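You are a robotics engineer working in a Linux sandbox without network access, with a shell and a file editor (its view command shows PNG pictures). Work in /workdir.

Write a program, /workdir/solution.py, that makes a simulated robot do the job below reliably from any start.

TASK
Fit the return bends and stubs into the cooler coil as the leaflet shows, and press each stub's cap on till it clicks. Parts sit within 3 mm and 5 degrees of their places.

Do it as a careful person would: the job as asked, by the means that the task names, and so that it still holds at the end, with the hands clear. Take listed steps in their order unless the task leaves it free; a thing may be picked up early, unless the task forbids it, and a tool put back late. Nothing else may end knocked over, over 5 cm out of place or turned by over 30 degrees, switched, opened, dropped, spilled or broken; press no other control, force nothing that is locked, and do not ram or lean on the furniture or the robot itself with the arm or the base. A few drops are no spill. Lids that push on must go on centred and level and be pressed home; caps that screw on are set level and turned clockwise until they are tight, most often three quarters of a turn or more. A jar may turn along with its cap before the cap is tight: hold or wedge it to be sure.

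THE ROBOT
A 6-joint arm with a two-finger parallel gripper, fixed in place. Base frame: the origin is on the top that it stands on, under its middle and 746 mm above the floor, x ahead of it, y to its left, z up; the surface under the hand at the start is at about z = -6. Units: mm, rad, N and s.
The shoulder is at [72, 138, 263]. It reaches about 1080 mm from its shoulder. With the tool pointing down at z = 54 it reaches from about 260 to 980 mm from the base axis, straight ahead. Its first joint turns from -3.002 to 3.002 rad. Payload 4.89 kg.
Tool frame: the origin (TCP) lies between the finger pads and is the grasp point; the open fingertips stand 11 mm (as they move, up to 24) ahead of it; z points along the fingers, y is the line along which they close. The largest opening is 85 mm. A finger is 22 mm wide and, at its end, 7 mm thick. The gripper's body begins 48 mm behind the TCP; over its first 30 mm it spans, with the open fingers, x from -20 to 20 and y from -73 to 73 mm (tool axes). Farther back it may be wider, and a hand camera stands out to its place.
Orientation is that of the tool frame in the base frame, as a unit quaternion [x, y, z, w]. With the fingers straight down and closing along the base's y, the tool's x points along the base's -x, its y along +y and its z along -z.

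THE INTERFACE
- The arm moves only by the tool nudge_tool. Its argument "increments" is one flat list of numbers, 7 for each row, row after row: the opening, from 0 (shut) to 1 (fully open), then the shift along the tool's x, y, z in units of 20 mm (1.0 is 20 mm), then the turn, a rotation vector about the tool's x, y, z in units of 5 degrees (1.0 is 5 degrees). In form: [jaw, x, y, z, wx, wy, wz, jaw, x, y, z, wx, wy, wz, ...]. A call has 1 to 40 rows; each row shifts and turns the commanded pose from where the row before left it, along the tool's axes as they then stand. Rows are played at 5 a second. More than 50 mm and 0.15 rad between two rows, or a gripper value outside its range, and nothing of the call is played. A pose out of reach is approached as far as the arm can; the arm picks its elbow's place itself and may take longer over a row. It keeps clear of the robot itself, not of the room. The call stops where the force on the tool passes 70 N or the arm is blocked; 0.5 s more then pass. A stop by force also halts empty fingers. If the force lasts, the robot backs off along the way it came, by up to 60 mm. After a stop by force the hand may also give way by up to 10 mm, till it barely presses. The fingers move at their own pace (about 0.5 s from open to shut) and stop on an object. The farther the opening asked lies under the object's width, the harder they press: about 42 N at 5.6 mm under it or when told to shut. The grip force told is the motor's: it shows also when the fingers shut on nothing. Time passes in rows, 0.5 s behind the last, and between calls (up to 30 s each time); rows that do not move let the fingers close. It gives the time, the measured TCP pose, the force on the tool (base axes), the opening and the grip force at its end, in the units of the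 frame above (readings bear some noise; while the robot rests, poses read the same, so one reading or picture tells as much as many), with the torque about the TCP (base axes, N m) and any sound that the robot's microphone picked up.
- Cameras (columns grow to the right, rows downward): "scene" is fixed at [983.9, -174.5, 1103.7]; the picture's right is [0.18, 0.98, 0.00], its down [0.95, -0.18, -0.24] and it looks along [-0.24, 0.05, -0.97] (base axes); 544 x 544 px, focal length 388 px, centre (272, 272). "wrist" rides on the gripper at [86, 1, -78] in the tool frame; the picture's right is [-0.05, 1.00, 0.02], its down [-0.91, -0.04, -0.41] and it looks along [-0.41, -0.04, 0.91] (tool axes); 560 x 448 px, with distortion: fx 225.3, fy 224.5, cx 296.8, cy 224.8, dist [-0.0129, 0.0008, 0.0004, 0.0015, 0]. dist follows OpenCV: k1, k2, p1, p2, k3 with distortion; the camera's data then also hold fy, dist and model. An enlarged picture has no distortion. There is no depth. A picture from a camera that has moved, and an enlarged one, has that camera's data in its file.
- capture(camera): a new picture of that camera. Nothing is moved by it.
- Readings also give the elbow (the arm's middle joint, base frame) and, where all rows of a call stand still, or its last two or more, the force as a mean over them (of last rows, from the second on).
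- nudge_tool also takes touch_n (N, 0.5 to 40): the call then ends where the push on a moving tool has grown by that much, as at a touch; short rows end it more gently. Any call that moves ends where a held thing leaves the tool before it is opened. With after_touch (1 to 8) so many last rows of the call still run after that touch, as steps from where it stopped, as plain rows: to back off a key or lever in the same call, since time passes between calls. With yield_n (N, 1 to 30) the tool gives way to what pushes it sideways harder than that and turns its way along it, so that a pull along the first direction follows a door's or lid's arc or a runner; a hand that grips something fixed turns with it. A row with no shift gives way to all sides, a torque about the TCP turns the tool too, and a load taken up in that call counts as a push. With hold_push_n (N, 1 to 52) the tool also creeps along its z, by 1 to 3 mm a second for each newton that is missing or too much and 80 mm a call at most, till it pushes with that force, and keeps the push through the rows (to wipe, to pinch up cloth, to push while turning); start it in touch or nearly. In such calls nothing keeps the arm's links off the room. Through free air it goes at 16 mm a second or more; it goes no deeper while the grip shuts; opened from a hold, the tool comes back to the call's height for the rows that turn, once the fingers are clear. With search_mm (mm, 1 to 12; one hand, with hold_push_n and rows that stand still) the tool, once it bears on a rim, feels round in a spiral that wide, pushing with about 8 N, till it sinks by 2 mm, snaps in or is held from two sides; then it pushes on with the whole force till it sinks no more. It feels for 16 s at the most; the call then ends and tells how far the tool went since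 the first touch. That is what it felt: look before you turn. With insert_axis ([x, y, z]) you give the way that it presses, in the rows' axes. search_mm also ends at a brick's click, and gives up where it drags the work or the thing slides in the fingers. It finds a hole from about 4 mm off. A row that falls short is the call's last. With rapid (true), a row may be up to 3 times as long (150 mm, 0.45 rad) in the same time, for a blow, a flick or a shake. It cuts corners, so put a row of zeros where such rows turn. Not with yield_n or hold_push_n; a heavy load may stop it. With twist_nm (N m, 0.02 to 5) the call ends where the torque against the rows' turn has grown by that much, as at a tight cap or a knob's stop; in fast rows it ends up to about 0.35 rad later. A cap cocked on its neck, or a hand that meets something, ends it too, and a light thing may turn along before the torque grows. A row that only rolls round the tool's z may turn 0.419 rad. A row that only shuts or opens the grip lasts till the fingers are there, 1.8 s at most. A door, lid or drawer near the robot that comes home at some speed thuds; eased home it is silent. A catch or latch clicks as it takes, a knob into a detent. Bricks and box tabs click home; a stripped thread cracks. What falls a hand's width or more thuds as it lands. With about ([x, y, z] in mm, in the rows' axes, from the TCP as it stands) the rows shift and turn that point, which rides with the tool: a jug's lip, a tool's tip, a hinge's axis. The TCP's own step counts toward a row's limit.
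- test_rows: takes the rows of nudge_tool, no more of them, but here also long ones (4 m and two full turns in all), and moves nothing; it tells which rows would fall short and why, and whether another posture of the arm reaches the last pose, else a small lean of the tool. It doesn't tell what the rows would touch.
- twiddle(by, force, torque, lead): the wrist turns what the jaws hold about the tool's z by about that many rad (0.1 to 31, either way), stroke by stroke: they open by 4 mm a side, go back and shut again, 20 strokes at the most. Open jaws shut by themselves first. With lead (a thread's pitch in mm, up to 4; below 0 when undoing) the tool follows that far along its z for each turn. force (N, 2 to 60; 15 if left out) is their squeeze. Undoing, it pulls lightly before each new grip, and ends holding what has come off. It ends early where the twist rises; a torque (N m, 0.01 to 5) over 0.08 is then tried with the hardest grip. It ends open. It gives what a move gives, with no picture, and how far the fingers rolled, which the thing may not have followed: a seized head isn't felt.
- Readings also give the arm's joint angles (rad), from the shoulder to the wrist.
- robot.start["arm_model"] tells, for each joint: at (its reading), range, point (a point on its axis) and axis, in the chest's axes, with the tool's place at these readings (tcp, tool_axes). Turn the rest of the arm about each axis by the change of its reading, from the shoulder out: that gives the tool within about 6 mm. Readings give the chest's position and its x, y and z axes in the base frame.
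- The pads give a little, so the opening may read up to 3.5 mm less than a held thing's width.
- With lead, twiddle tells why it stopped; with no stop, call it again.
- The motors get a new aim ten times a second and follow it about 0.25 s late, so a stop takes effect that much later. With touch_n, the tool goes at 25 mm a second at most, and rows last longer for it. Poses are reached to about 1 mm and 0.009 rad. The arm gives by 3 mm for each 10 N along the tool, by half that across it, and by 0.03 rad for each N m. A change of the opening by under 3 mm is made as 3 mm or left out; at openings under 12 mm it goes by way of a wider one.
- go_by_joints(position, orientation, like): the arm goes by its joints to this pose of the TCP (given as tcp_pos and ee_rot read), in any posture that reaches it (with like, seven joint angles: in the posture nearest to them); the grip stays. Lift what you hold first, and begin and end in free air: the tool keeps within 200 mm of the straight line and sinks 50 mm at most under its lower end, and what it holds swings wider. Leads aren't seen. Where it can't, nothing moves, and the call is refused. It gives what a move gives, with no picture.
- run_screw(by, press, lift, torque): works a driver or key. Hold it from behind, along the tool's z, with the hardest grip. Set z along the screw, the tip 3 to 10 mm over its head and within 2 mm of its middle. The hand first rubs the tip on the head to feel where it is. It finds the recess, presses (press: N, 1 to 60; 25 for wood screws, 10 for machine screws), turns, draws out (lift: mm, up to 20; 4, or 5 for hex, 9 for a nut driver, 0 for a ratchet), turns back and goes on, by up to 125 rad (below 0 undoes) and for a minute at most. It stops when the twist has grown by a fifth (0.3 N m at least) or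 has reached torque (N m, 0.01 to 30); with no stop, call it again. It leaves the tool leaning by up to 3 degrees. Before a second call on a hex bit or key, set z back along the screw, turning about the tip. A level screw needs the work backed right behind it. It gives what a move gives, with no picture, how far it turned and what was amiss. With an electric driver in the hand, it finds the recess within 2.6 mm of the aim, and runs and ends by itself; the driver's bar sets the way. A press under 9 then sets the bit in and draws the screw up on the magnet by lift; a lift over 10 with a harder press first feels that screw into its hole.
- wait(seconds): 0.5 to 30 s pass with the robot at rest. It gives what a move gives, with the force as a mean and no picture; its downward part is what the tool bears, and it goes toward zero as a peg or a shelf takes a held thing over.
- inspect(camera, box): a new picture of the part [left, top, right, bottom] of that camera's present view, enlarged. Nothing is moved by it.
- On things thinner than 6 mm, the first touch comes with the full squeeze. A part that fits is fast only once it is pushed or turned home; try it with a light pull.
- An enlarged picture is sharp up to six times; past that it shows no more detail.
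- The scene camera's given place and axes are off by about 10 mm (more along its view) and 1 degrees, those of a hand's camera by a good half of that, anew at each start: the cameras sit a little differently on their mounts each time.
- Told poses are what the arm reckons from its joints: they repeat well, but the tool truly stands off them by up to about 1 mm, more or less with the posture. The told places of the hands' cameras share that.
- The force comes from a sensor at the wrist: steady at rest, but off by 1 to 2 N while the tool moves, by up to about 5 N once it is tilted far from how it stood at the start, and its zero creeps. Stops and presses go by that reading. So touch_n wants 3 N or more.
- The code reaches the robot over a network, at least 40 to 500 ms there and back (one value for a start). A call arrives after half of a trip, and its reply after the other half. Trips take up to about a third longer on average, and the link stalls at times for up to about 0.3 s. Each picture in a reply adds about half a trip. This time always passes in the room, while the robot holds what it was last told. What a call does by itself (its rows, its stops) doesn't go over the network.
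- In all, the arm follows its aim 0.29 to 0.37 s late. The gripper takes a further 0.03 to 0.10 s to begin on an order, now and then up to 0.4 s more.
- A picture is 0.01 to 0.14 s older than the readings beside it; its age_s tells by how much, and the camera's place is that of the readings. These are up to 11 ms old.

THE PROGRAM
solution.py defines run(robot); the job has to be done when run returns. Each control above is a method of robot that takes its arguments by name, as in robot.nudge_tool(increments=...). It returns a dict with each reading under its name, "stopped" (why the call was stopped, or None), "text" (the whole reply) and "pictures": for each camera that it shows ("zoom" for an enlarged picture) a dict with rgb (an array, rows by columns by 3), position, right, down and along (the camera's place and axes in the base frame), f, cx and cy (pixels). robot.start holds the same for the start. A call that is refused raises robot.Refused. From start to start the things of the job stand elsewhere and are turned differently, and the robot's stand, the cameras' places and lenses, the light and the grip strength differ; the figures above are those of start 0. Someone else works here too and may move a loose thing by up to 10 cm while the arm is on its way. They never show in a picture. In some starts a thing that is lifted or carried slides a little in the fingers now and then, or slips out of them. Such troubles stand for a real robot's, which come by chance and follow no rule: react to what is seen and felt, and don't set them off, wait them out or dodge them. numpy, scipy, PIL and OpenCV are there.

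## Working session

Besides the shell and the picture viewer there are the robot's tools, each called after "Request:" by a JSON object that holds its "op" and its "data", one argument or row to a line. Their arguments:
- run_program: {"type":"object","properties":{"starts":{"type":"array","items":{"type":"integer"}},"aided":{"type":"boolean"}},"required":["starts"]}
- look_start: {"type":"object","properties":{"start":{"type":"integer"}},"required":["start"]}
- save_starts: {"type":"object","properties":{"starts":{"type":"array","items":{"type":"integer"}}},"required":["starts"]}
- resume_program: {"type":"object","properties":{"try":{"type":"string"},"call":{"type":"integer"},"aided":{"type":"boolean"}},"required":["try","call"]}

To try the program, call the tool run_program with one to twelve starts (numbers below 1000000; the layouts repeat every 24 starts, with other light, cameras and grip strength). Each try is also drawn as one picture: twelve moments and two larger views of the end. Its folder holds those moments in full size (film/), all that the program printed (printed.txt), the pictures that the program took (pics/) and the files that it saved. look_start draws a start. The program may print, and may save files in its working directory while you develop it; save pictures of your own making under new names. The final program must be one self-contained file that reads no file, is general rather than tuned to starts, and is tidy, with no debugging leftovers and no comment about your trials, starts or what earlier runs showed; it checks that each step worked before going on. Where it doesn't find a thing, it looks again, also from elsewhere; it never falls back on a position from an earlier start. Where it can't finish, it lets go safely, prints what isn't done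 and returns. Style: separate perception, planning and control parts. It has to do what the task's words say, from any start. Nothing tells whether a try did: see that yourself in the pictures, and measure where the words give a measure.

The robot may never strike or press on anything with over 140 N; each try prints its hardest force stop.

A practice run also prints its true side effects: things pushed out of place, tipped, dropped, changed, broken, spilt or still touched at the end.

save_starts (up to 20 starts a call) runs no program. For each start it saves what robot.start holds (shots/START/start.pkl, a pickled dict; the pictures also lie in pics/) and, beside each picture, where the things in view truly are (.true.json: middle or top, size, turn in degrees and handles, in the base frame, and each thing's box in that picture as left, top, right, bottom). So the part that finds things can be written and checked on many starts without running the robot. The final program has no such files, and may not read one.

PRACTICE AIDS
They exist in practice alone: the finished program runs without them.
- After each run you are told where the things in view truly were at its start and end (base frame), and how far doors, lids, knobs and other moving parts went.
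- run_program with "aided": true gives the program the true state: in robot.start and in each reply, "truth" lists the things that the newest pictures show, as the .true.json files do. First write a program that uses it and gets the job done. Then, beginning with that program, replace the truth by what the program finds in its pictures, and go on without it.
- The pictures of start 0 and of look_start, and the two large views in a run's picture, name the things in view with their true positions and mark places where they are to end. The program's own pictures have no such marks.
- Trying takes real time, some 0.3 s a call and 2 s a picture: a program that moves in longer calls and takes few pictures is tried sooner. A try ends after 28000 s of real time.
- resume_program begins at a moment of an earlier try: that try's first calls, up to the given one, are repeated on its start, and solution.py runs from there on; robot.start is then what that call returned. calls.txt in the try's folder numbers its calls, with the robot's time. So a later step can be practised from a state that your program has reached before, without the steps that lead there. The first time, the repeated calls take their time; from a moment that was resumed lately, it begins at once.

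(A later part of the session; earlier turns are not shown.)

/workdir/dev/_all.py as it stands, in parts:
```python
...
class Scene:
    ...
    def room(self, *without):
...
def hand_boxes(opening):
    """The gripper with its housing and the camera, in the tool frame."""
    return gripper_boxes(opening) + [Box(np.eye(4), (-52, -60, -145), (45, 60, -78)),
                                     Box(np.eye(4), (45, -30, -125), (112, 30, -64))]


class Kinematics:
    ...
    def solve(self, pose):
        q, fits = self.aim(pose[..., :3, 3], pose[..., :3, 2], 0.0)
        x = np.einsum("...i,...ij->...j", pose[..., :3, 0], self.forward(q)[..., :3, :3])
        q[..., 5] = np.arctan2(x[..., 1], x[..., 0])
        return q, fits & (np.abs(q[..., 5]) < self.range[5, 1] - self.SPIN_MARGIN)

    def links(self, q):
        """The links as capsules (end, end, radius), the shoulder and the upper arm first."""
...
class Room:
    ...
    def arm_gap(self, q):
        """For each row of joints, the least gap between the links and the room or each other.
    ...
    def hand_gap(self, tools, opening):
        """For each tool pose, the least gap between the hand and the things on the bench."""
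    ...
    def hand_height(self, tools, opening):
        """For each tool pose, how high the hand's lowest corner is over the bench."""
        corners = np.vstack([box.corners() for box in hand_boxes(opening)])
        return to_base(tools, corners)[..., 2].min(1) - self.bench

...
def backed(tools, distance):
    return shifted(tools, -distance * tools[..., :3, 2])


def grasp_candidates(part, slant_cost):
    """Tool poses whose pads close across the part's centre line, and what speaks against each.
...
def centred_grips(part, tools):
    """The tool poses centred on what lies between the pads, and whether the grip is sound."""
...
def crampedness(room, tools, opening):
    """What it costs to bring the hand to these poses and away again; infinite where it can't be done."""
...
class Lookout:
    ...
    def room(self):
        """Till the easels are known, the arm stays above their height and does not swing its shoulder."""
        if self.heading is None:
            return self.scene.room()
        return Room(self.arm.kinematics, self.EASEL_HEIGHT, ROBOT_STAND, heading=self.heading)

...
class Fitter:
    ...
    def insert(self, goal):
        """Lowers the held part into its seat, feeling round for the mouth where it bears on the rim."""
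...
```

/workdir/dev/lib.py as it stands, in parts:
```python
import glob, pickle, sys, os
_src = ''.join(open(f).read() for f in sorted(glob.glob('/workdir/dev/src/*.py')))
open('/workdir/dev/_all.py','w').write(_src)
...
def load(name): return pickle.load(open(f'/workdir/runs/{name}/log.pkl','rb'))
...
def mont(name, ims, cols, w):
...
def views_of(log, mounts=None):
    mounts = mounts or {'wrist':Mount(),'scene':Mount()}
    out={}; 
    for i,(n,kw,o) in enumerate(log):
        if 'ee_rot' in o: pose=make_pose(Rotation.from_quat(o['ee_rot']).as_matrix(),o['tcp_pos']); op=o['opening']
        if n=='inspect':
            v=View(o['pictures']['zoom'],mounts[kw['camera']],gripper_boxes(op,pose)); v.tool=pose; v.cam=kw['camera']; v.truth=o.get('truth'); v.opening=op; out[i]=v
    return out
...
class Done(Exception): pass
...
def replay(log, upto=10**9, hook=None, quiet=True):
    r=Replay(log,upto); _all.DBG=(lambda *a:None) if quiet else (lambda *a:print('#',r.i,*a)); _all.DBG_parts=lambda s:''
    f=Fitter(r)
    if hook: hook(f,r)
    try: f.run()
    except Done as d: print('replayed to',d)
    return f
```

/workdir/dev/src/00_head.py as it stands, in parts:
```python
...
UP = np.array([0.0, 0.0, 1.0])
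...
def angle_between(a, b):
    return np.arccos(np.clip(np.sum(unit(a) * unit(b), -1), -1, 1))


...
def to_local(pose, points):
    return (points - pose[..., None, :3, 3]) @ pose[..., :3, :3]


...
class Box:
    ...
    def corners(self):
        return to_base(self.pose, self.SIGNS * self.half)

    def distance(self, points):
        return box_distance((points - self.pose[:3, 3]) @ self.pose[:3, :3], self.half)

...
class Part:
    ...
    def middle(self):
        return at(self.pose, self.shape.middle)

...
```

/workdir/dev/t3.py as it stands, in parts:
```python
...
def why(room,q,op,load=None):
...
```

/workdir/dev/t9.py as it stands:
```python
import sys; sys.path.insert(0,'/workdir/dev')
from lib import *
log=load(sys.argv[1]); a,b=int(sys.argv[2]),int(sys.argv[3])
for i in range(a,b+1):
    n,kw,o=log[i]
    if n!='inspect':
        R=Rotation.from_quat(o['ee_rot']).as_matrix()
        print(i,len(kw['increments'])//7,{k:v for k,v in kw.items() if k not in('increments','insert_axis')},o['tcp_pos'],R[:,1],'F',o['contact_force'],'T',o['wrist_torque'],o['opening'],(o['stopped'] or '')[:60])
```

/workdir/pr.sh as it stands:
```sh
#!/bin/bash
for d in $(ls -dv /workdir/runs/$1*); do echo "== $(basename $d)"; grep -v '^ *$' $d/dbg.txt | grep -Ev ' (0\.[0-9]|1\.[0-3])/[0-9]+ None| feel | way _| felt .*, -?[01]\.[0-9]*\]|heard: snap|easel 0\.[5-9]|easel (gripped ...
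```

```bash
cd /workdir; ./pr.sh 020 36
```

```text
== 020_start8
#56 no view [239.72, -63.8, 1.78] the camera can't be brought to look at a place
#56 shift easel 1 [413.86, 180.49, 1.78, 2.52, 410.68] (array([544.14,  87.62,   1.78,   2.52, 410.68]), False)
#144 survey [3, 6, 1, 1, 1, 1]long stub[ 698 -693   45] m0.61 t1
#191 plan long bend [485, -735, 23] 2.2/23 1.6/15
#210 set down [690.47, -425.12, 22.79]
#505  felt [0.19, 0.27, -4.28]
#567 examined long stub [698.06, -694.43, 45.38] 0.77 tilt 0.64 moved 1.78
#608 plan red cap [400, -528, 6] None None
#608 plan red cap [400, -528, 6] None None
#608 plan blue cap [330, -525, 5] None None
#608 plan blue cap [330, -525, 5] None None
Looking again: the red cap is out of reach.
#627 plan blue cap [330, -525, 6] None None
#627 plan blue cap [330, -525, 6] None None
#627 plan red cap [400, -528, 6] None None
#627 plan red cap [400, -528, 6] None None
Looking again: the blue cap is out of reach.
#646 plan red cap [400, -527, 5] None None
#646 plan red cap [400, -527, 5] None None
#646 plan blue cap [329, -525, 6] None None
#646 plan blue cap [329, -525, 6] None None
Looking again: the red cap is out of reach.
#665 plan blue cap [330, -525, 6] None None
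#665 plan blue cap [330, -525, 6] None None
#665 plan red cap [400, -528, 7] None 1.0/7
#673 plan red cap [400, -528, 6] None 1.3/7
#689 set down [645.48, -461.79, 6.77]
#750 plan blue cap [329, -525, 5] None None
#750 plan blue cap [329, -525, 5] None None
Looking again: the blue cap is out of reach.
#769 plan blue cap [329, -525, 6] None None
#769 plan blue cap [329, -525, 6] None None
Looking again: the blue cap is out of reach.
#788 plan blue cap [329, -525, 5] None None
#788 plan blue cap [329, -525, 5] None None
Looking again: the blue cap is out of reach.
== 020_start12
#116 survey [3, 6, 1, 1, 1, 1]long stub[966 -96  44] m0.70 t0
#124 plan long bend [1070, -32, 22] 1.7/30 1.4/30
#140 set down [772.63, -34.51, 22.77]
   #192 [] stopped in row 6: the held thing left the tool [914.9, -219.9, 79.7]
Looking again: the long bend slipped out of the fingers.
#263  felt [0.38, 1.06, -3.16]
#340  felt [-1.02, -0.15, 2.53]
   #399 [] stopped in row 8: the held thing left the tool [330.6, -441.4, 72.9]
#533 examined long stub [967.61, -96.05, 43.93] 0.79 tilt 1.07 moved 4.06
#599 plan red cap [876, -282, 4] None None
All parts are fitted.
== 020_start13
#116 survey [3, 6, 1, 1, 1, 1]long stub[981  96  41] m0.69 t1
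#124 plan long bend [1066, -5, 20] 2.5/30 1.9/38
#143 set down [324.49, -513.2, 20.98]
   #284 [] stopped in row 8: the held thing left the tool [614.8, -310.9, 84.5]
#295 rescan [614, -310, 84] [3, 6, 1, 1, 1, 1]long stub[981  96  41] m0.69 t1
   #341 [] stopped in row 7: the held thing left the tool [546.2, -279.6, 110.3]
#352 rescan [546, -279, 110] [3, 6, 1, 1, 1, 1]short bend[ 531 -317   16] m0.89 t71 long stub[981  96  41] m0.69 t1
#380  felt [0.18, 0.0, 3.19]
#402 examined short bend [531.89, -317.51, 16.25] 0.92 tilt 71.11 moved 0.91
#402 plan short bend [531, -317, 16] None None
#402 plan short bend [531, -317, 16] 2.2/38 0.9/38
Looking again: the fingers met something beside the short bend.
#419 rescan [531, -317, 16] [3, 6, 1, 1, 1, 1]short bend[ 534 -318   16] m0.84 t71 long stub[981  96  41] m0.69 t1 short stub[682  10  21] m0.60 t0 bl
#539 examined short bend [534.48, -318.96, 15.98] 0.91 tilt 71.41 moved 1.37
#539 plan short bend [534, -318, 15] None None
#539 plan short bend [534, -318, 15] 2.2/38 0.8/38
Looking again: the fingers met something beside the short bend.
#554 rescan [534, -318, 16] [3, 6, 1, 1, 1, 1]short bend[ 536 -320   16] m0.87 t72 long stub[981  96  41] m0.69 t1 short stub[682  10  21] m0.60 t0 bl
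#566 examined short bend [536.24, -320.37, 15.99] 0.91 tilt 71.08 moved 1.84
#566 plan short bend [536, -320, 15] None None
#566 plan short bend [536, -320, 15] 2.2/38 0.9/38
Looking again: the fingers met something beside the short bend.
#580 rescan [536, -320, 16] [3, 6, 1, 1, 1, 1]short bend[ 540 -323   16] m0.89 t71 long stub[981  96  41] m0.69 t1 short stub[682  10  21] m0.60 t0 bl
#592 examined short bend [540.34, -323.41, 15.35] 0.92 tilt 71.0 moved 1.59
#592 plan short bend [540, -323, 15] None None
#592 plan short bend [540, -323, 15] 2.3/38 0.9/38
Looking again: the fingers met something beside the short bend.
#607 rescan [540, -323, 16] [3, 6, 1, 1, 1, 1]short bend[ 542 -326   16] m0.86 t71 long stub[981  96  41] m0.69 t1 short stub[682  10  21] m0.60 t0 bl
#619 examined short bend [542.92, -325.65, 14.89] 0.9 tilt 71.39 moved 1.89
#619 plan short bend [542, -325, 14] None None
#619 plan short bend [542, -325, 14] 2.2/45 1.0/38
Looking again: the fingers met something beside the short bend.
#635 rescan [542, -326, 16] [3, 6, 1, 1, 1, 1]short bend[ 544 -326   15] m0.87 t71 long stub[981  96  41] m0.69 t1 short stub[682  10  21] m0.60 t0 bl
#647 examined short bend [545.1, -326.84, 15.09] 0.8 tilt 71.23 moved 0.81
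#647 plan short bend [545, -326, 15] None None
#647 plan short bend [545, -326, 15] 2.2/45 1.0/38
== 020_start15
#116 survey [3, 6, 1, 1, 1, 1]short bend[ 522 -381   22] m0.69 t1 long stub[945   0  36] m0.66 t3
#124 plan long bend [1108, 28, 17] 3.1/38 2.4/45
   #129 [] stopped in row 1: the arm was blocked (upper arm on something outside) [1079.6, 41.2, 67.8]
Looking again: the arm stopped (stopped in row 1: the arm was blocked (upper arm on something outside)).
#140 rescan [1108, 27, 17] [3, 6, 1, 1, 1, 1]short bend[ 522 -381   22] m0.69 t1 long stub[946   1  36] m0.70 t1
#148 plan long bend [1077, -59, 16] 1.3/30 1.4/38
#161 set down [703.84, 269.52, 16.88]
#238 plan long bend [1108, 27, 17] 3.1/38 2.4/38
   #243 [] stopped in row 1: the arm was blocked (upper arm on something outside) [1081.5, 39.7, 70.6]
Looking again: the arm stopped (stopped in row 1: the arm was blocked (upper arm on something outside)).
#254 rescan [1108, 28, 17] [3, 6, 1, 1, 1, 1]short bend[ 522 -381   22] m0.69 t1
#262 plan long bend [1108, 28, 16] 3.1/38 2.4/45
   #268 [] stopped in row 1: the arm was blocked (upper arm on something outside) [1079.1, 40.1, 65.8]
Looking again: the arm stopped (stopped in row 1: the arm was blocked (upper arm on something outside)).
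#279 rescan [1108, 27, 17] [3, 6, 1, 1, 1, 1]short bend[ 522 -381   22] m0.69 t1
#287 plan long bend [1108, 28, 16] 3.2/38 2.4/45
   #291 [] stopped in row 1: the arm was blocked (upper arm on something outside) [1079.8, 41.0, 67.4]
Looking again: the arm stopped (stopped in row 1: the arm was blocked (upper arm on something outside)).
#302 rescan [1108, 28, 16] [3, 6, 1, 1, 1, 1]short bend[ 522 -381   22] m0.69 t1
#310 plan long bend [1108, 28, 17] 3.1/38 2.4/38
   #313 [] stopped in row 10: the arm was blocked (upper arm on something outside) [1081.8, 41.4, 74.1]
Looking again: the fingers met something beside the long bend.
#324 rescan [1108, 28, 16] [3, 6, 1, 1, 1, 1]short bend[ 522 -381   22] m0.69 t1
#332 plan long bend [1108, 28, 16] 3.1/38 2.4/45
   #336 [] stopped in row 1: the arm was blocked (upper arm on something outside) [1078.8, 39.8, 65.5]
Looking again: the arm stopped (stopped in row 1: the arm was blocked (upper arm on something outside)).
#347 rescan [1108, 28, 17] [3, 6, 1, 1, 1, 1]short bend[ 522 -381   22] m0.69 t1
#355 plan long bend [1108, 28, 16] 3.2/38 2.4/45
   #359 [] stopped in row 1: the arm was blocked (upper arm on something outside) [1079.9, 41.3, 67.5]
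Looking again: the arm stopped (stopped in row 1: the arm was blocked (upper arm on something outside)).
#370 rescan [1108, 28, 16] [3, 6, 1, 1, 1, 1]short bend[ 522 -381   22] m0.69 t1
#378 plan long bend [1108, 28, 16] 3.2/38 2.4/45
   #383 [] stopped in row 1: the arm was blocked (upper arm on something outside) [1079.4, 40.6, 66.7]
Looking again: the arm stopped (stopped in row 1: the arm was blocked (upper arm on something outside)).
#394 rescan [1108, 28, 16] [3, 6, 1, 1, 1, 1]short bend[ 522 -381   22] m0.69 t1
#402 plan long bend [1108, 28, 16] 3.1/38 2.4/45
== 020_start16
#124 plan long bend [1026, 187, 23] 1.8/23 1.2/30
#139 set down [758.33, 365.06, 24.05]
#450 plan short bend [194, -127, 23] 2.8/52 1.4/38
#474 set down [272.96, -368.33, 23.27]
All parts are fitted.
== 020_start17
#117 survey [3, 6, 1, 1, 0, 1]long stub[396 222  38] m0.69 t0
   #176 [] stopped in row 26: the held thing left the tool [545.5, -123.7, 100.6]
#187 rescan [545, -123, 100] [3, 6, 1, 1, 0, 1]long stub[396 222  38] m0.69 t0
   #468 [] stopped in row 19: the held thing left the tool [714.5, -183.1, 83.5]
#479 rescan [714, -183, 83] [3, 6, 1, 1, 0, 1]short bend[ 715 -172    6] m0.92 t96 long stub[396 222  38] m0.69 t0
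#491 examined short bend [716.17, -173.91, 7.35] 0.92 tilt 95.46 moved 1.55
#491 plan short bend [716, -173, 7] None None
#491 plan short bend [716, -173, 7] None 3.3/45
Looking again: the fingers met something beside the short bend.
#505 rescan [715, -172, 6] [3, 6, 1, 1, 0, 1]long stub[396 222  38] m0.69 t0 short bend[ 714 -176   -1] m0.63 t96
#517 examined short bend [714.22, -174.75, 6.74] 0.78 tilt 94.81 moved 11.53
#517 plan short bend [714, -174, 6] None None
#517 plan short bend [714, -174, 6] None 2.6/52
Looking again: the fingers met something beside the short bend.
#531 rescan [714, -176, -1] [3, 6, 1, 1, 0, 1]short bend[ 703 -184    8] m0.86 t89 long stub[396 222  38] m0.69 t0
#543 examined short bend [704.23, -184.48, 8.78] 0.92 tilt 90.28 moved 1.36
#543 plan short bend [704, -184, 8] None None
#543 plan short bend [704, -184, 8] 2.9/52 2.1/45
#560 set down [309.9, 351.98, 17.6]
#570 examined short bend [311.88, 356.59, 17.28] 0.97 tilt 0.07 moved 5.17
   #619 [] stopped in row 26: the held thing left the tool [723.5, -140.5, 137.6]
#630 rescan [723, -140, 137] [3, 6, 1, 0, 0, 1]long stub[396 222  38] m0.69 t0
#642 examined long stub [395.83, 223.43, 37.99] 0.73 tilt 2.52 moved 2.84
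#650 confirm 0.52 58 [-0.01, 0.2, -0.02]
#718 survey [3, 6, 1, 1, 1, 1]short stub[ 551 -293   -3] m0.91 t90
#730 examined short stub [550.81, -293.64, -1.16] 0.92 tilt 91.17 moved 2.53
#730 plan short stub [550, -293, -1] None None
#730 plan short stub [550, -293, -1] None None
#748 shift easel 0 [448.11, -216.87, -8.17, 2.44, 455.2] None
#766 shift easel 0 [448.11, -216.87, -8.17, 2.44, 455.2] (array([ 439.52, -283.48,   -8.17,    1.88,  455.2 ]), True)
#797 examined short stub [550.42, -293.68, -0.77] 0.93 tilt 90.49 moved 1.02
#797 plan short stub [550, -293, 0] None None
#797 laid 0.39
#811 set down [562.93, -322.78, -0.6]
#825 examined short stub [563.31, -322.12, -1.31] 0.88 tilt 90.21 moved 1.13
#825 plan short stub [563, -322, -1] 1.4/30 1.5/38
```

```bash
cd /workdir; cat > dev/snap.py <<'E'
import sys; sys.path.insert(0,'/workdir/dev')
from lib import *
import _all
# snap.py run call call ... : saves the scene at plan_move of those calls
run=sys.argv[1]; calls=[int(a) for a in sys.argv[2:]]
def hook(f,r):
    p0=_all.plan_move
    def p(scene,part,goals):
        out=p0(scene,part,goals)
        if r.i in calls:
            calls.remove(r.i); pickle.dump((scene,part,goals,out,f.arm.mounts,f.postures),open(f'dev/snap_{run}_{r.i}.pkl','wb'))
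            if not calls: raise Done(r.i)
        return out
    _all.plan_move=p
_all.print=lambda *a:None
replay(load(run),hook=hook)
E
(python dev/snap.py 020_start8 608 750 & python dev/snap.py 020_start15 124; python dev/snap.py 020_start17 491 517; wait); ./pr.sh 020_start13 200 | sed -n '37,200p' | grep -v rescan | cut -c1-110 | head -40
```

```text
replayed to 124
replayed to 517
replayed to 750
#647 plan short bend [545, -326, 15] 2.2/45 1.0/38
Looking again: the fingers met something beside the short bend.
#674 examined short bend [545.73, -327.69, 15.41] 0.91 tilt 71.13 moved 1.09
#674 plan short bend [545, -327, 15] 4.3/45 2.4/37
#693 set down [404.89, -238.86, 18.48]
#703 examined short bend [404.73, -235.99, 20.88] 0.98 tilt 0.03 moved 4.11
   #713 [] stopped in row 9: the held thing left the tool [511.0, -120.2, 88.2]
   #817 [] stopped in row 8: the held thing left the tool [858.3, 27.2, 119.4]
#840 examined long stub [890.15, 32.27, 6.73] 0.9 tilt 89.73 moved 1.59
#840 plan long stub [890, 32, 6] None None
#840 plan long stub [890, 32, 6] 1.8/38 2.0/38
Looking again: the fingers met something beside the long stub.
#867 examined long stub [890.03, 30.59, 7.67] 0.93 tilt 90.27 moved 2.08
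#867 plan long stub [890, 30, 7] None None
#867 plan long stub [890, 30, 7] 1.8/38 2.0/38
Looking again: the fingers met something beside the long stub.
#893 examined long stub [889.75, 29.2, 7.67] 0.88 tilt 90.3 moved 1.45
#893 plan long stub [889, 29, 7] None None
#893 plan long stub [889, 29, 7] 1.7/38 2.0/38
Looking again: the fingers met something beside the long stub.
#919 examined long stub [889.48, 27.17, 7.43] 0.94 tilt 89.98 moved 0.86
#919 plan long stub [889, 27, 7] None None
#919 plan long stub [889, 27, 7] 1.7/38 2.0/30
Looking again: the fingers met something beside the long stub.
   #927 [] stopped in row 5: the arm was blocked (upper arm on something outside) [896.5, 40.2, 89.6]
#948 examined long stub [889.09, 27.22, 7.5] 0.88 tilt 90.32 moved 0.83
#948 plan long stub [889, 27, 7] None None
#948 plan long stub [889, 27, 7] 1.7/38 1.9/30
Looking again: the fingers met something beside the long stub.
   #954 [] stopped in row 5: the arm was blocked (upper arm on something outside) [898.4, 41.2, 89.3]
#975 examined long stub [889.1, 26.34, 7.16] 0.94 tilt 89.95 moved 0.89
#975 plan long stub [889, 26, 7] None None
#975 plan long stub [889, 26, 7] 1.7/38 1.9/30
Looking again: the fingers met something beside the long stub.
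   #981 [] stopped in row 5: the arm was blocked (upper arm on something outside) [899.5, 41.8, 93.2]
#1002 examined long stub [889.01, 25.56, 7.27] 0.93 tilt 89.91 moved 1.07
#1002 plan long stub [889, 25, 7] None None
#1002 plan long stub [889, 25, 7] 1.6/38 1.9/30
Looking again: the fingers met something beside the long stub.
   #1010 [] stopped in row 5: the arm was blocked (upper arm on something outside) [898.9, 39.5, 89.6]
```

```bash
cd /workdir; (python dev/snap.py 020_start13 402 840 919 &  python - <<'E'
import sys; sys.path.insert(0,'/workdir/dev')
from lib import *
ims=[]
for run,ks in (('020_start13',(402,406,840,844)),('020_start17',(491,494)),('020_start8',(608,750))):
    log=load(run); V=views_of(log)
    for k in ks:
        k=min(V,key=lambda j:abs(j-k)); ims.append(V[k].rgb)
    del log,V
mont('seq',ims,4,380)
E
wait); python dev/t9.py 020_start13 403 408;  python dev/t9.py 020_start13 920 928; python dev/t9.py 020_start15 125 131
```

```text
replayed to 919
403 6 {} [487.4, -288.6, 60.8] [ 0.62 -0.49  0.61] F [0.3, 0.1, -1.2] T [-0.07, -0.09, 0.02] 27.7 
404 1 {} [489.6, -291.5, 63.6] [ 0.62 -0.49  0.61] F [0.5, -0.3, -1.0] T [-0.01, -0.04, 0.01] 27.7 
405 1 {} [490.0, -290.7, 65.6] [ 0.62 -0.49  0.61] F [0.2, -0.3, -0.6] T [0.01, -0.06, 0.05] 27.7 
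406 1 {} [489.2, -290.7, 65.0] [ 0.62 -0.49  0.61] F [0.5, -0.1, -1.5] T [-0.04, -0.1, 0.02] 27.7 
408 9 {'touch_n': 6} [505.1, -299.9, 42.9] [ 0.62 -0.49  0.61] F [0.8, 0.3, 0.8] T [-0.07, -0.1, -0.01] 27.1 stopped in row 8: the force on the tool changed by as much a
920 8 {} [893.2, 36.4, 65.7] [ 0.83 -0.55  0.04] F [1.5, -0.4, -1.0] T [-0.01, 0.24, -0.11] 27.1 
921 1 {} [893.8, 36.6, 64.7] [ 0.83 -0.55  0.04] F [1.7, -0.1, -0.9] T [-0.06, 0.25, -0.12] 27.1 
922 1 {} [894.2, 36.6, 63.5] [ 0.83 -0.55  0.04] F [1.4, -0.2, -0.8] T [-0.02, 0.24, -0.08] 27.1 
923 1 {} [893.6, 36.5, 61.9] [ 0.83 -0.55  0.04] F [1.6, -0.6, -0.6] T [0.04, 0.24, -0.11] 27.1 
925 10 {'touch_n': 6} [887.0, 27.6, 41.3] [ 0.83 -0.55  0.03] F [1.4, 0.0, -0.7] T [-0.02, 0.22, -0.1] 27.1 stopped in row 8: the force on the tool changed by as much a
926 2 {} [887.0, 27.8, 41.3] [ 0.83 -0.55  0.03] F [1.1, 0.0, -0.9] T [-0.04, 0.2, -0.08] 27.1 
927 5 {} [896.5, 40.2, 89.6] [ 0.83 -0.55  0.04] F [1.5, -0.3, -0.7] T [0.0, 0.21, -0.11] 27.1 stopped in row 5: the arm was blocked (upper arm on somethin
928 18 {} [710.6, -64.8, 256.4] [ 0.39 -0.92 -0.05] F [-0.7, 0.0, 0.1] T [-0.04, -0.12, 0.01] 27.1 
125 24 {} [1044.9, 42.9, 75.6] [0.38 0.84 0.38] F [0.3, -0.6, -0.4] T [0.01, 0.0, 0.02] 27.2 
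126 1 {} [1045.6, 41.8, 76.7] [0.38 0.84 0.38] F [0.8, 0.1, -0.7] T [-0.06, 0.03, -0.03] 27.2 
128 9 {'touch_n': 6} [1078.6, 41.1, 51.7] [0.38 0.84 0.38] F [0.7, -0.3, 0.1] T [-0.04, 0.08, 0.0] 27.2 
129 1 {} [1079.6, 41.2, 67.8] [0.38 0.84 0.38] F [0.8, -0.2, -0.8] T [-0.03, -0.01, -0.03] 27.2 stopped in row 1: the arm was blocked (upper arm on somethin
130 2 {} [1080.0, 41.3, 68.8] [0.38 0.84 0.38] F [0.8, -0.3, -1.1] T [-0.02, -0.03, -0.02] 27.2 
131 5 {} [1047.6, 41.5, 98.3] [0.38 0.84 0.38] F [0.8, -0.9, -0.7] T [0.06, 0.02, 0.05] 27.2 
```

View /workdir/v/seq.png

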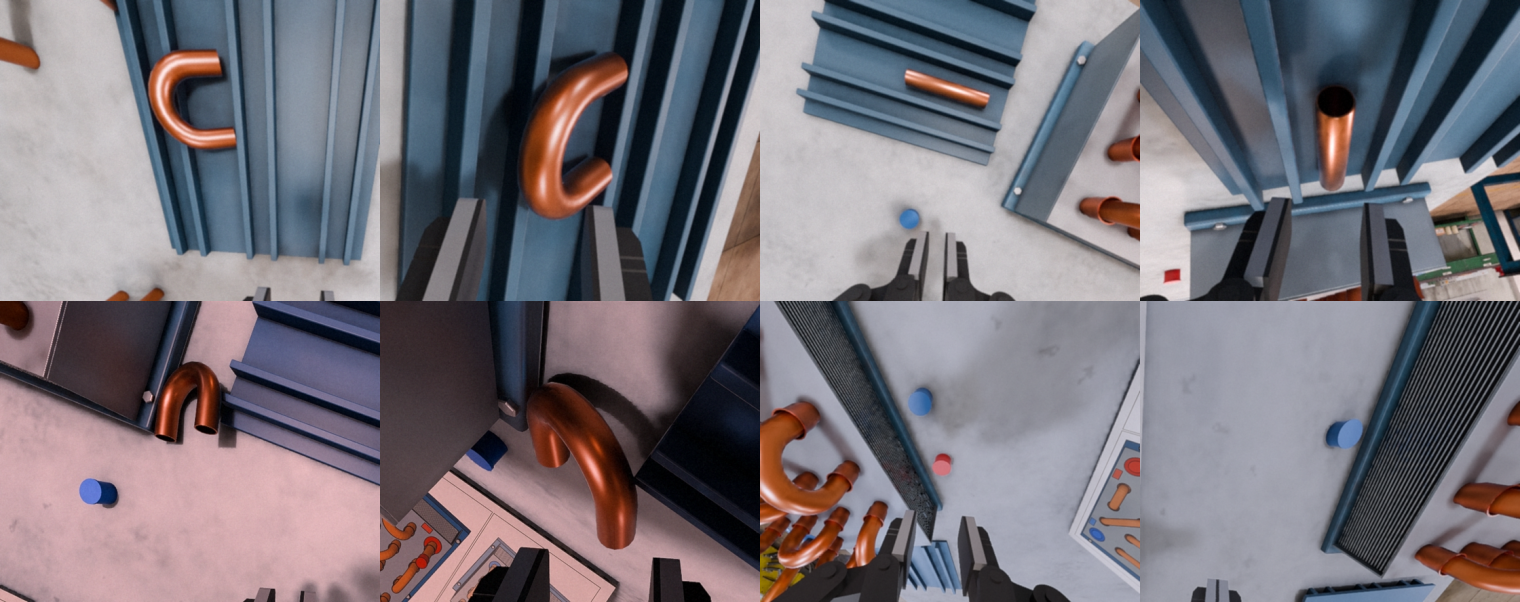

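```bash
cd /workdir; cat > dev/t14.py <<'E'
import sys,time; sys.path.insert(0,'/workdir/dev')
from t3 import *
def S(n): return pickle.load(open(f'/workdir/dev/snap_{n}.pkl','rb'))
def parts_gap(room,t,op):
    out=[]
    for k,box in enumerate(hand_boxes(op)):
        b=Box(t@box.pose,-box.half,box.half)
        out.append(min((b.distance(room.spikes[:,:3])-room.spikes[:,3]).min(),room.distance(b.corners(),False,False).min()))
    return int(np.argmin(out)),round(float(min(out)),1)
def diag(n):
    sc,p,goals,out,m,post=S(n); room=sc.room(p); print(n,p.middle,to_local(sc.coil.pose,p.middle[None]))
    T,c=grasp_candidates(p,0.6); q,f=sc.kinematics.solve(T); k=np.flatnonzero(f&(angle_between(T[:,:3,2],-UP)<0.45))
    t,s=centred_grips(p,T[k]); t=t[s]; q=q[k][s]; op=2*p.shape.radius+12
    H=room.hand_height(t,op); A=room.arm_gap(q); G=room.hand_gap(t,op)
    for i in np.argsort(-np.min([H,A,G],0))[:4]: print('  z',t[i,:3,2],'x',t[i,:3,0],'H %.1f A %.1f'%(H[i],A[i]),parts_gap(room,t[i],op),q[i,5].round(2),crampedness(room,t[i:i+1],op),why(room,q[i],op)[0][0])
if __name__=='__main__':
    diag('020_start8_750'); diag('020_start17_491')
    for n in ('020_start15_124','020_start13_919'):
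        sc,p,goals,out,m,post=S(n); room=sc.room(p); print([e.values for e in sc.easels])
        for t in (out[0].pick,backed(out[0].pick,45)):
            q=sc.kinematics.solve(t)[0]; print(q,why(room,q,28))
            a,b,r=sc.kinematics.links(q[None])[1]; P=np.linspace(a[0],b[0],43); d=room.distance(P,False,False); print(d.argmin()*10,d.min()-r,P[d.argmin()])
E
python dev/t14.py | sed 's/np.float64//g'
```

```text
Traceback (most recent call last):
  File "/workdir/dev/t14.py", line 2, in <module>
    from t3 import *
  File "/workdir/dev/t3.py", line 27, in <module>
    orig=_all.Trip.plain_way
         ^^^^^^^^^^^^^^^^^^^
AttributeError: type object 'Trip' has no attribute 'plain_way'
```

```bash
cd /workdir && wc -l dev/src/*.py && ls dev && cat dev/t3.py && cat dev/t14.py && cat dev/snap.py
```

```text
   310 dev/src/00_head.py
   358 dev/src/20_view.py
   374 dev/src/30_parts.py
   365 dev/src/40_arm.py
   283 dev/src/50_grasp.py
   130 dev/src/60_ctl.py
   571 dev/src/70_job.py
  2391 total
_all.py
base.py
cal.pkl
cal13.pkl
caps_018_start12.pkl
coarse.pkl
coil0.py
coil1.py
coil1b.py
collect.py
e1.py
e10.py
e11.py
e12.py
e13.py
e2.py
e3.py
e4.py
e5.py
e6.py
e7.py
e8.py
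e9.py
ed.py
exp.py
layouts.pkl
layouts.py
lib.py
rec.py
scene8.pkl
scene9.pkl
snap.py
snap_020_start13_402.pkl
snap_020_start13_840.pkl
snap_020_start13_919.pkl
snap_020_start15_124.pkl
snap_020_start17_491.pkl
snap_020_start17_517.pkl
snap_020_start8_608.pkl
snap_020_start8_750.pkl
src
t1.py
t10.py
t11.py
t12.py
t13.py
t14.py
t2.py
t3.py
t4.py
t5.py
t6.py
t7.py
t8.py
t9.py
t_parts.py
t_plan.py
trips.pkl
import sys; sys.path.insert(0,'/workdir/dev')
from lib import *
import _all
def why(room,q,op,load=None):
    q=q[None]; out={}
    for i,(a,b,r) in enumerate(room.kinematics.links(q)):
        pts=np.linspace(a,b,20)
        ds=[bx.distance(pts).min()-r for bx in room.boxes]
        out['link%d/box%d'%(i,np.argmin(ds))]=min(ds)
    t=room.kinematics.forward(q)
    out['arm']=room.arm_gap(q)[0]; out['hand']=room.hand_gap(t,op)[0]; out['height']=room.hand_height(t,op)[0]
    if load is not None: out['load']=(room.distance(to_base(t, load[:, :3])) - load[:, 3]).min()
    return [(k,round(v,1)) for k,v in sorted(out.items(),key=lambda kv:kv[1])[:3]]
def hook(f,r):
    n=[0]
    def pw(self):
        p=orig(self)
        if p is None and n[0]<3:
            n[0]+=1
            a,b=self.ends
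            print('#',r.i,'noway',a[0],b[0],self.end_gaps,'q',f.arm.joints)
            for h in (max(a[0][2],b[0][2]),520):
                path=self._joints([a, ([*a[0][:2], h], *a[1:]), ([*b[0][:2], h], *b[1:]), b]); g=self.room.gap(path,self.opening,self.load); k=g.argmin()
                print('   h',h,k,len(g),g[k],path[k],why(self.room,path[k],self.opening,self.load))
        return p
    _all.Trip.plain_way=pw
orig=_all.Trip.plain_way
if __name__=='__main__':
  for s in sys.argv[1:]:
    print('==',s); f=replay(load(s),hook=hook)
import sys,time; sys.path.insert(0,'/workdir/dev')
from t3 import *
def S(n): return pickle.load(open(f'/workdir/dev/snap_{n}.pkl','rb'))
def parts_gap(room,t,op):
    out=[]
    for k,box in enumerate(hand_boxes(op)):
        b=Box(t@box.pose,-box.half,box.half)
        out.append(min((b.distance(room.spikes[:,:3])-room.spikes[:,3]).min(),room.distance(b.corners(),False,False).min()))
    return int(np.argmin(out)),round(float(min(out)),1)
def diag(n):
    sc,p,goals,out,m,post=S(n); room=sc.room(p); print(n,p.middle,to_local(sc.coil.pose,p.middle[None]))
    T,c=grasp_candidates(p,0.6); q,f=sc.kinematics.solve(T); k=np.flatnonzero(f&(angle_between(T[:,:3,2],-UP)<0.45))
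    t,s=centred_grips(p,T[k]); t=t[s]; q=q[k][s]; op=2*p.shape.radius+12
    H=room.hand_height(t,op); A=room.arm_gap(q); G=room.hand_gap(t,op)
    for i in np.argsort(-np.min([H,A,G],0))[:4]: print('  z',t[i,:3,2],'x',t[i,:3,0],'H %.1f A %.1f'%(H[i],A[i]),parts_gap(room,t[i],op),q[i,5].round(2),crampedness(room,t[i:i+1],op),why(room,q[i],op)[0][0])
if __name__=='__main__':
    diag('020_start8_750'); diag('020_start17_491')
    for n in ('020_start15_124','020_start13_919'):
        sc,p,goals,out,m,post=S(n); room=sc.room(p); print([e.values for e in sc.easels])
        for t in (out[0].pick,backed(out[0].pick,45)):
            q=sc.kinematics.solve(t)[0]; print(q,why(room,q,28))
            a,b,r=sc.kinematics.links(q[None])[1]; P=np.linspace(a[0],b[0],43); d=room.distance(P,False,False); print(d.argmin()*10,d.min()-r,P[d.argmin()])
import sys; sys.path.insert(0,'/workdir/dev')
from lib import *
import _all
# snap.py run call call ... : saves the scene at plan_move of those calls
run=sys.argv[1]; calls=[int(a) for a in sys.argv[2:]]
def hook(f,r):
    p0=_all.plan_move
    def p(scene,part,goals):
        out=p0(scene,part,goals)
        if r.i in calls:
            calls.remove(r.i); pickle.dump((scene,part,goals,out,f.arm.mounts,f.postures),open(f'dev/snap_{run}_{r.i}.pkl','wb'))
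            if not calls: raise Done(r.i)
        return out
    _all.plan_move=p
_all.print=lambda *a:None
replay(load(run),hook=hook)
```

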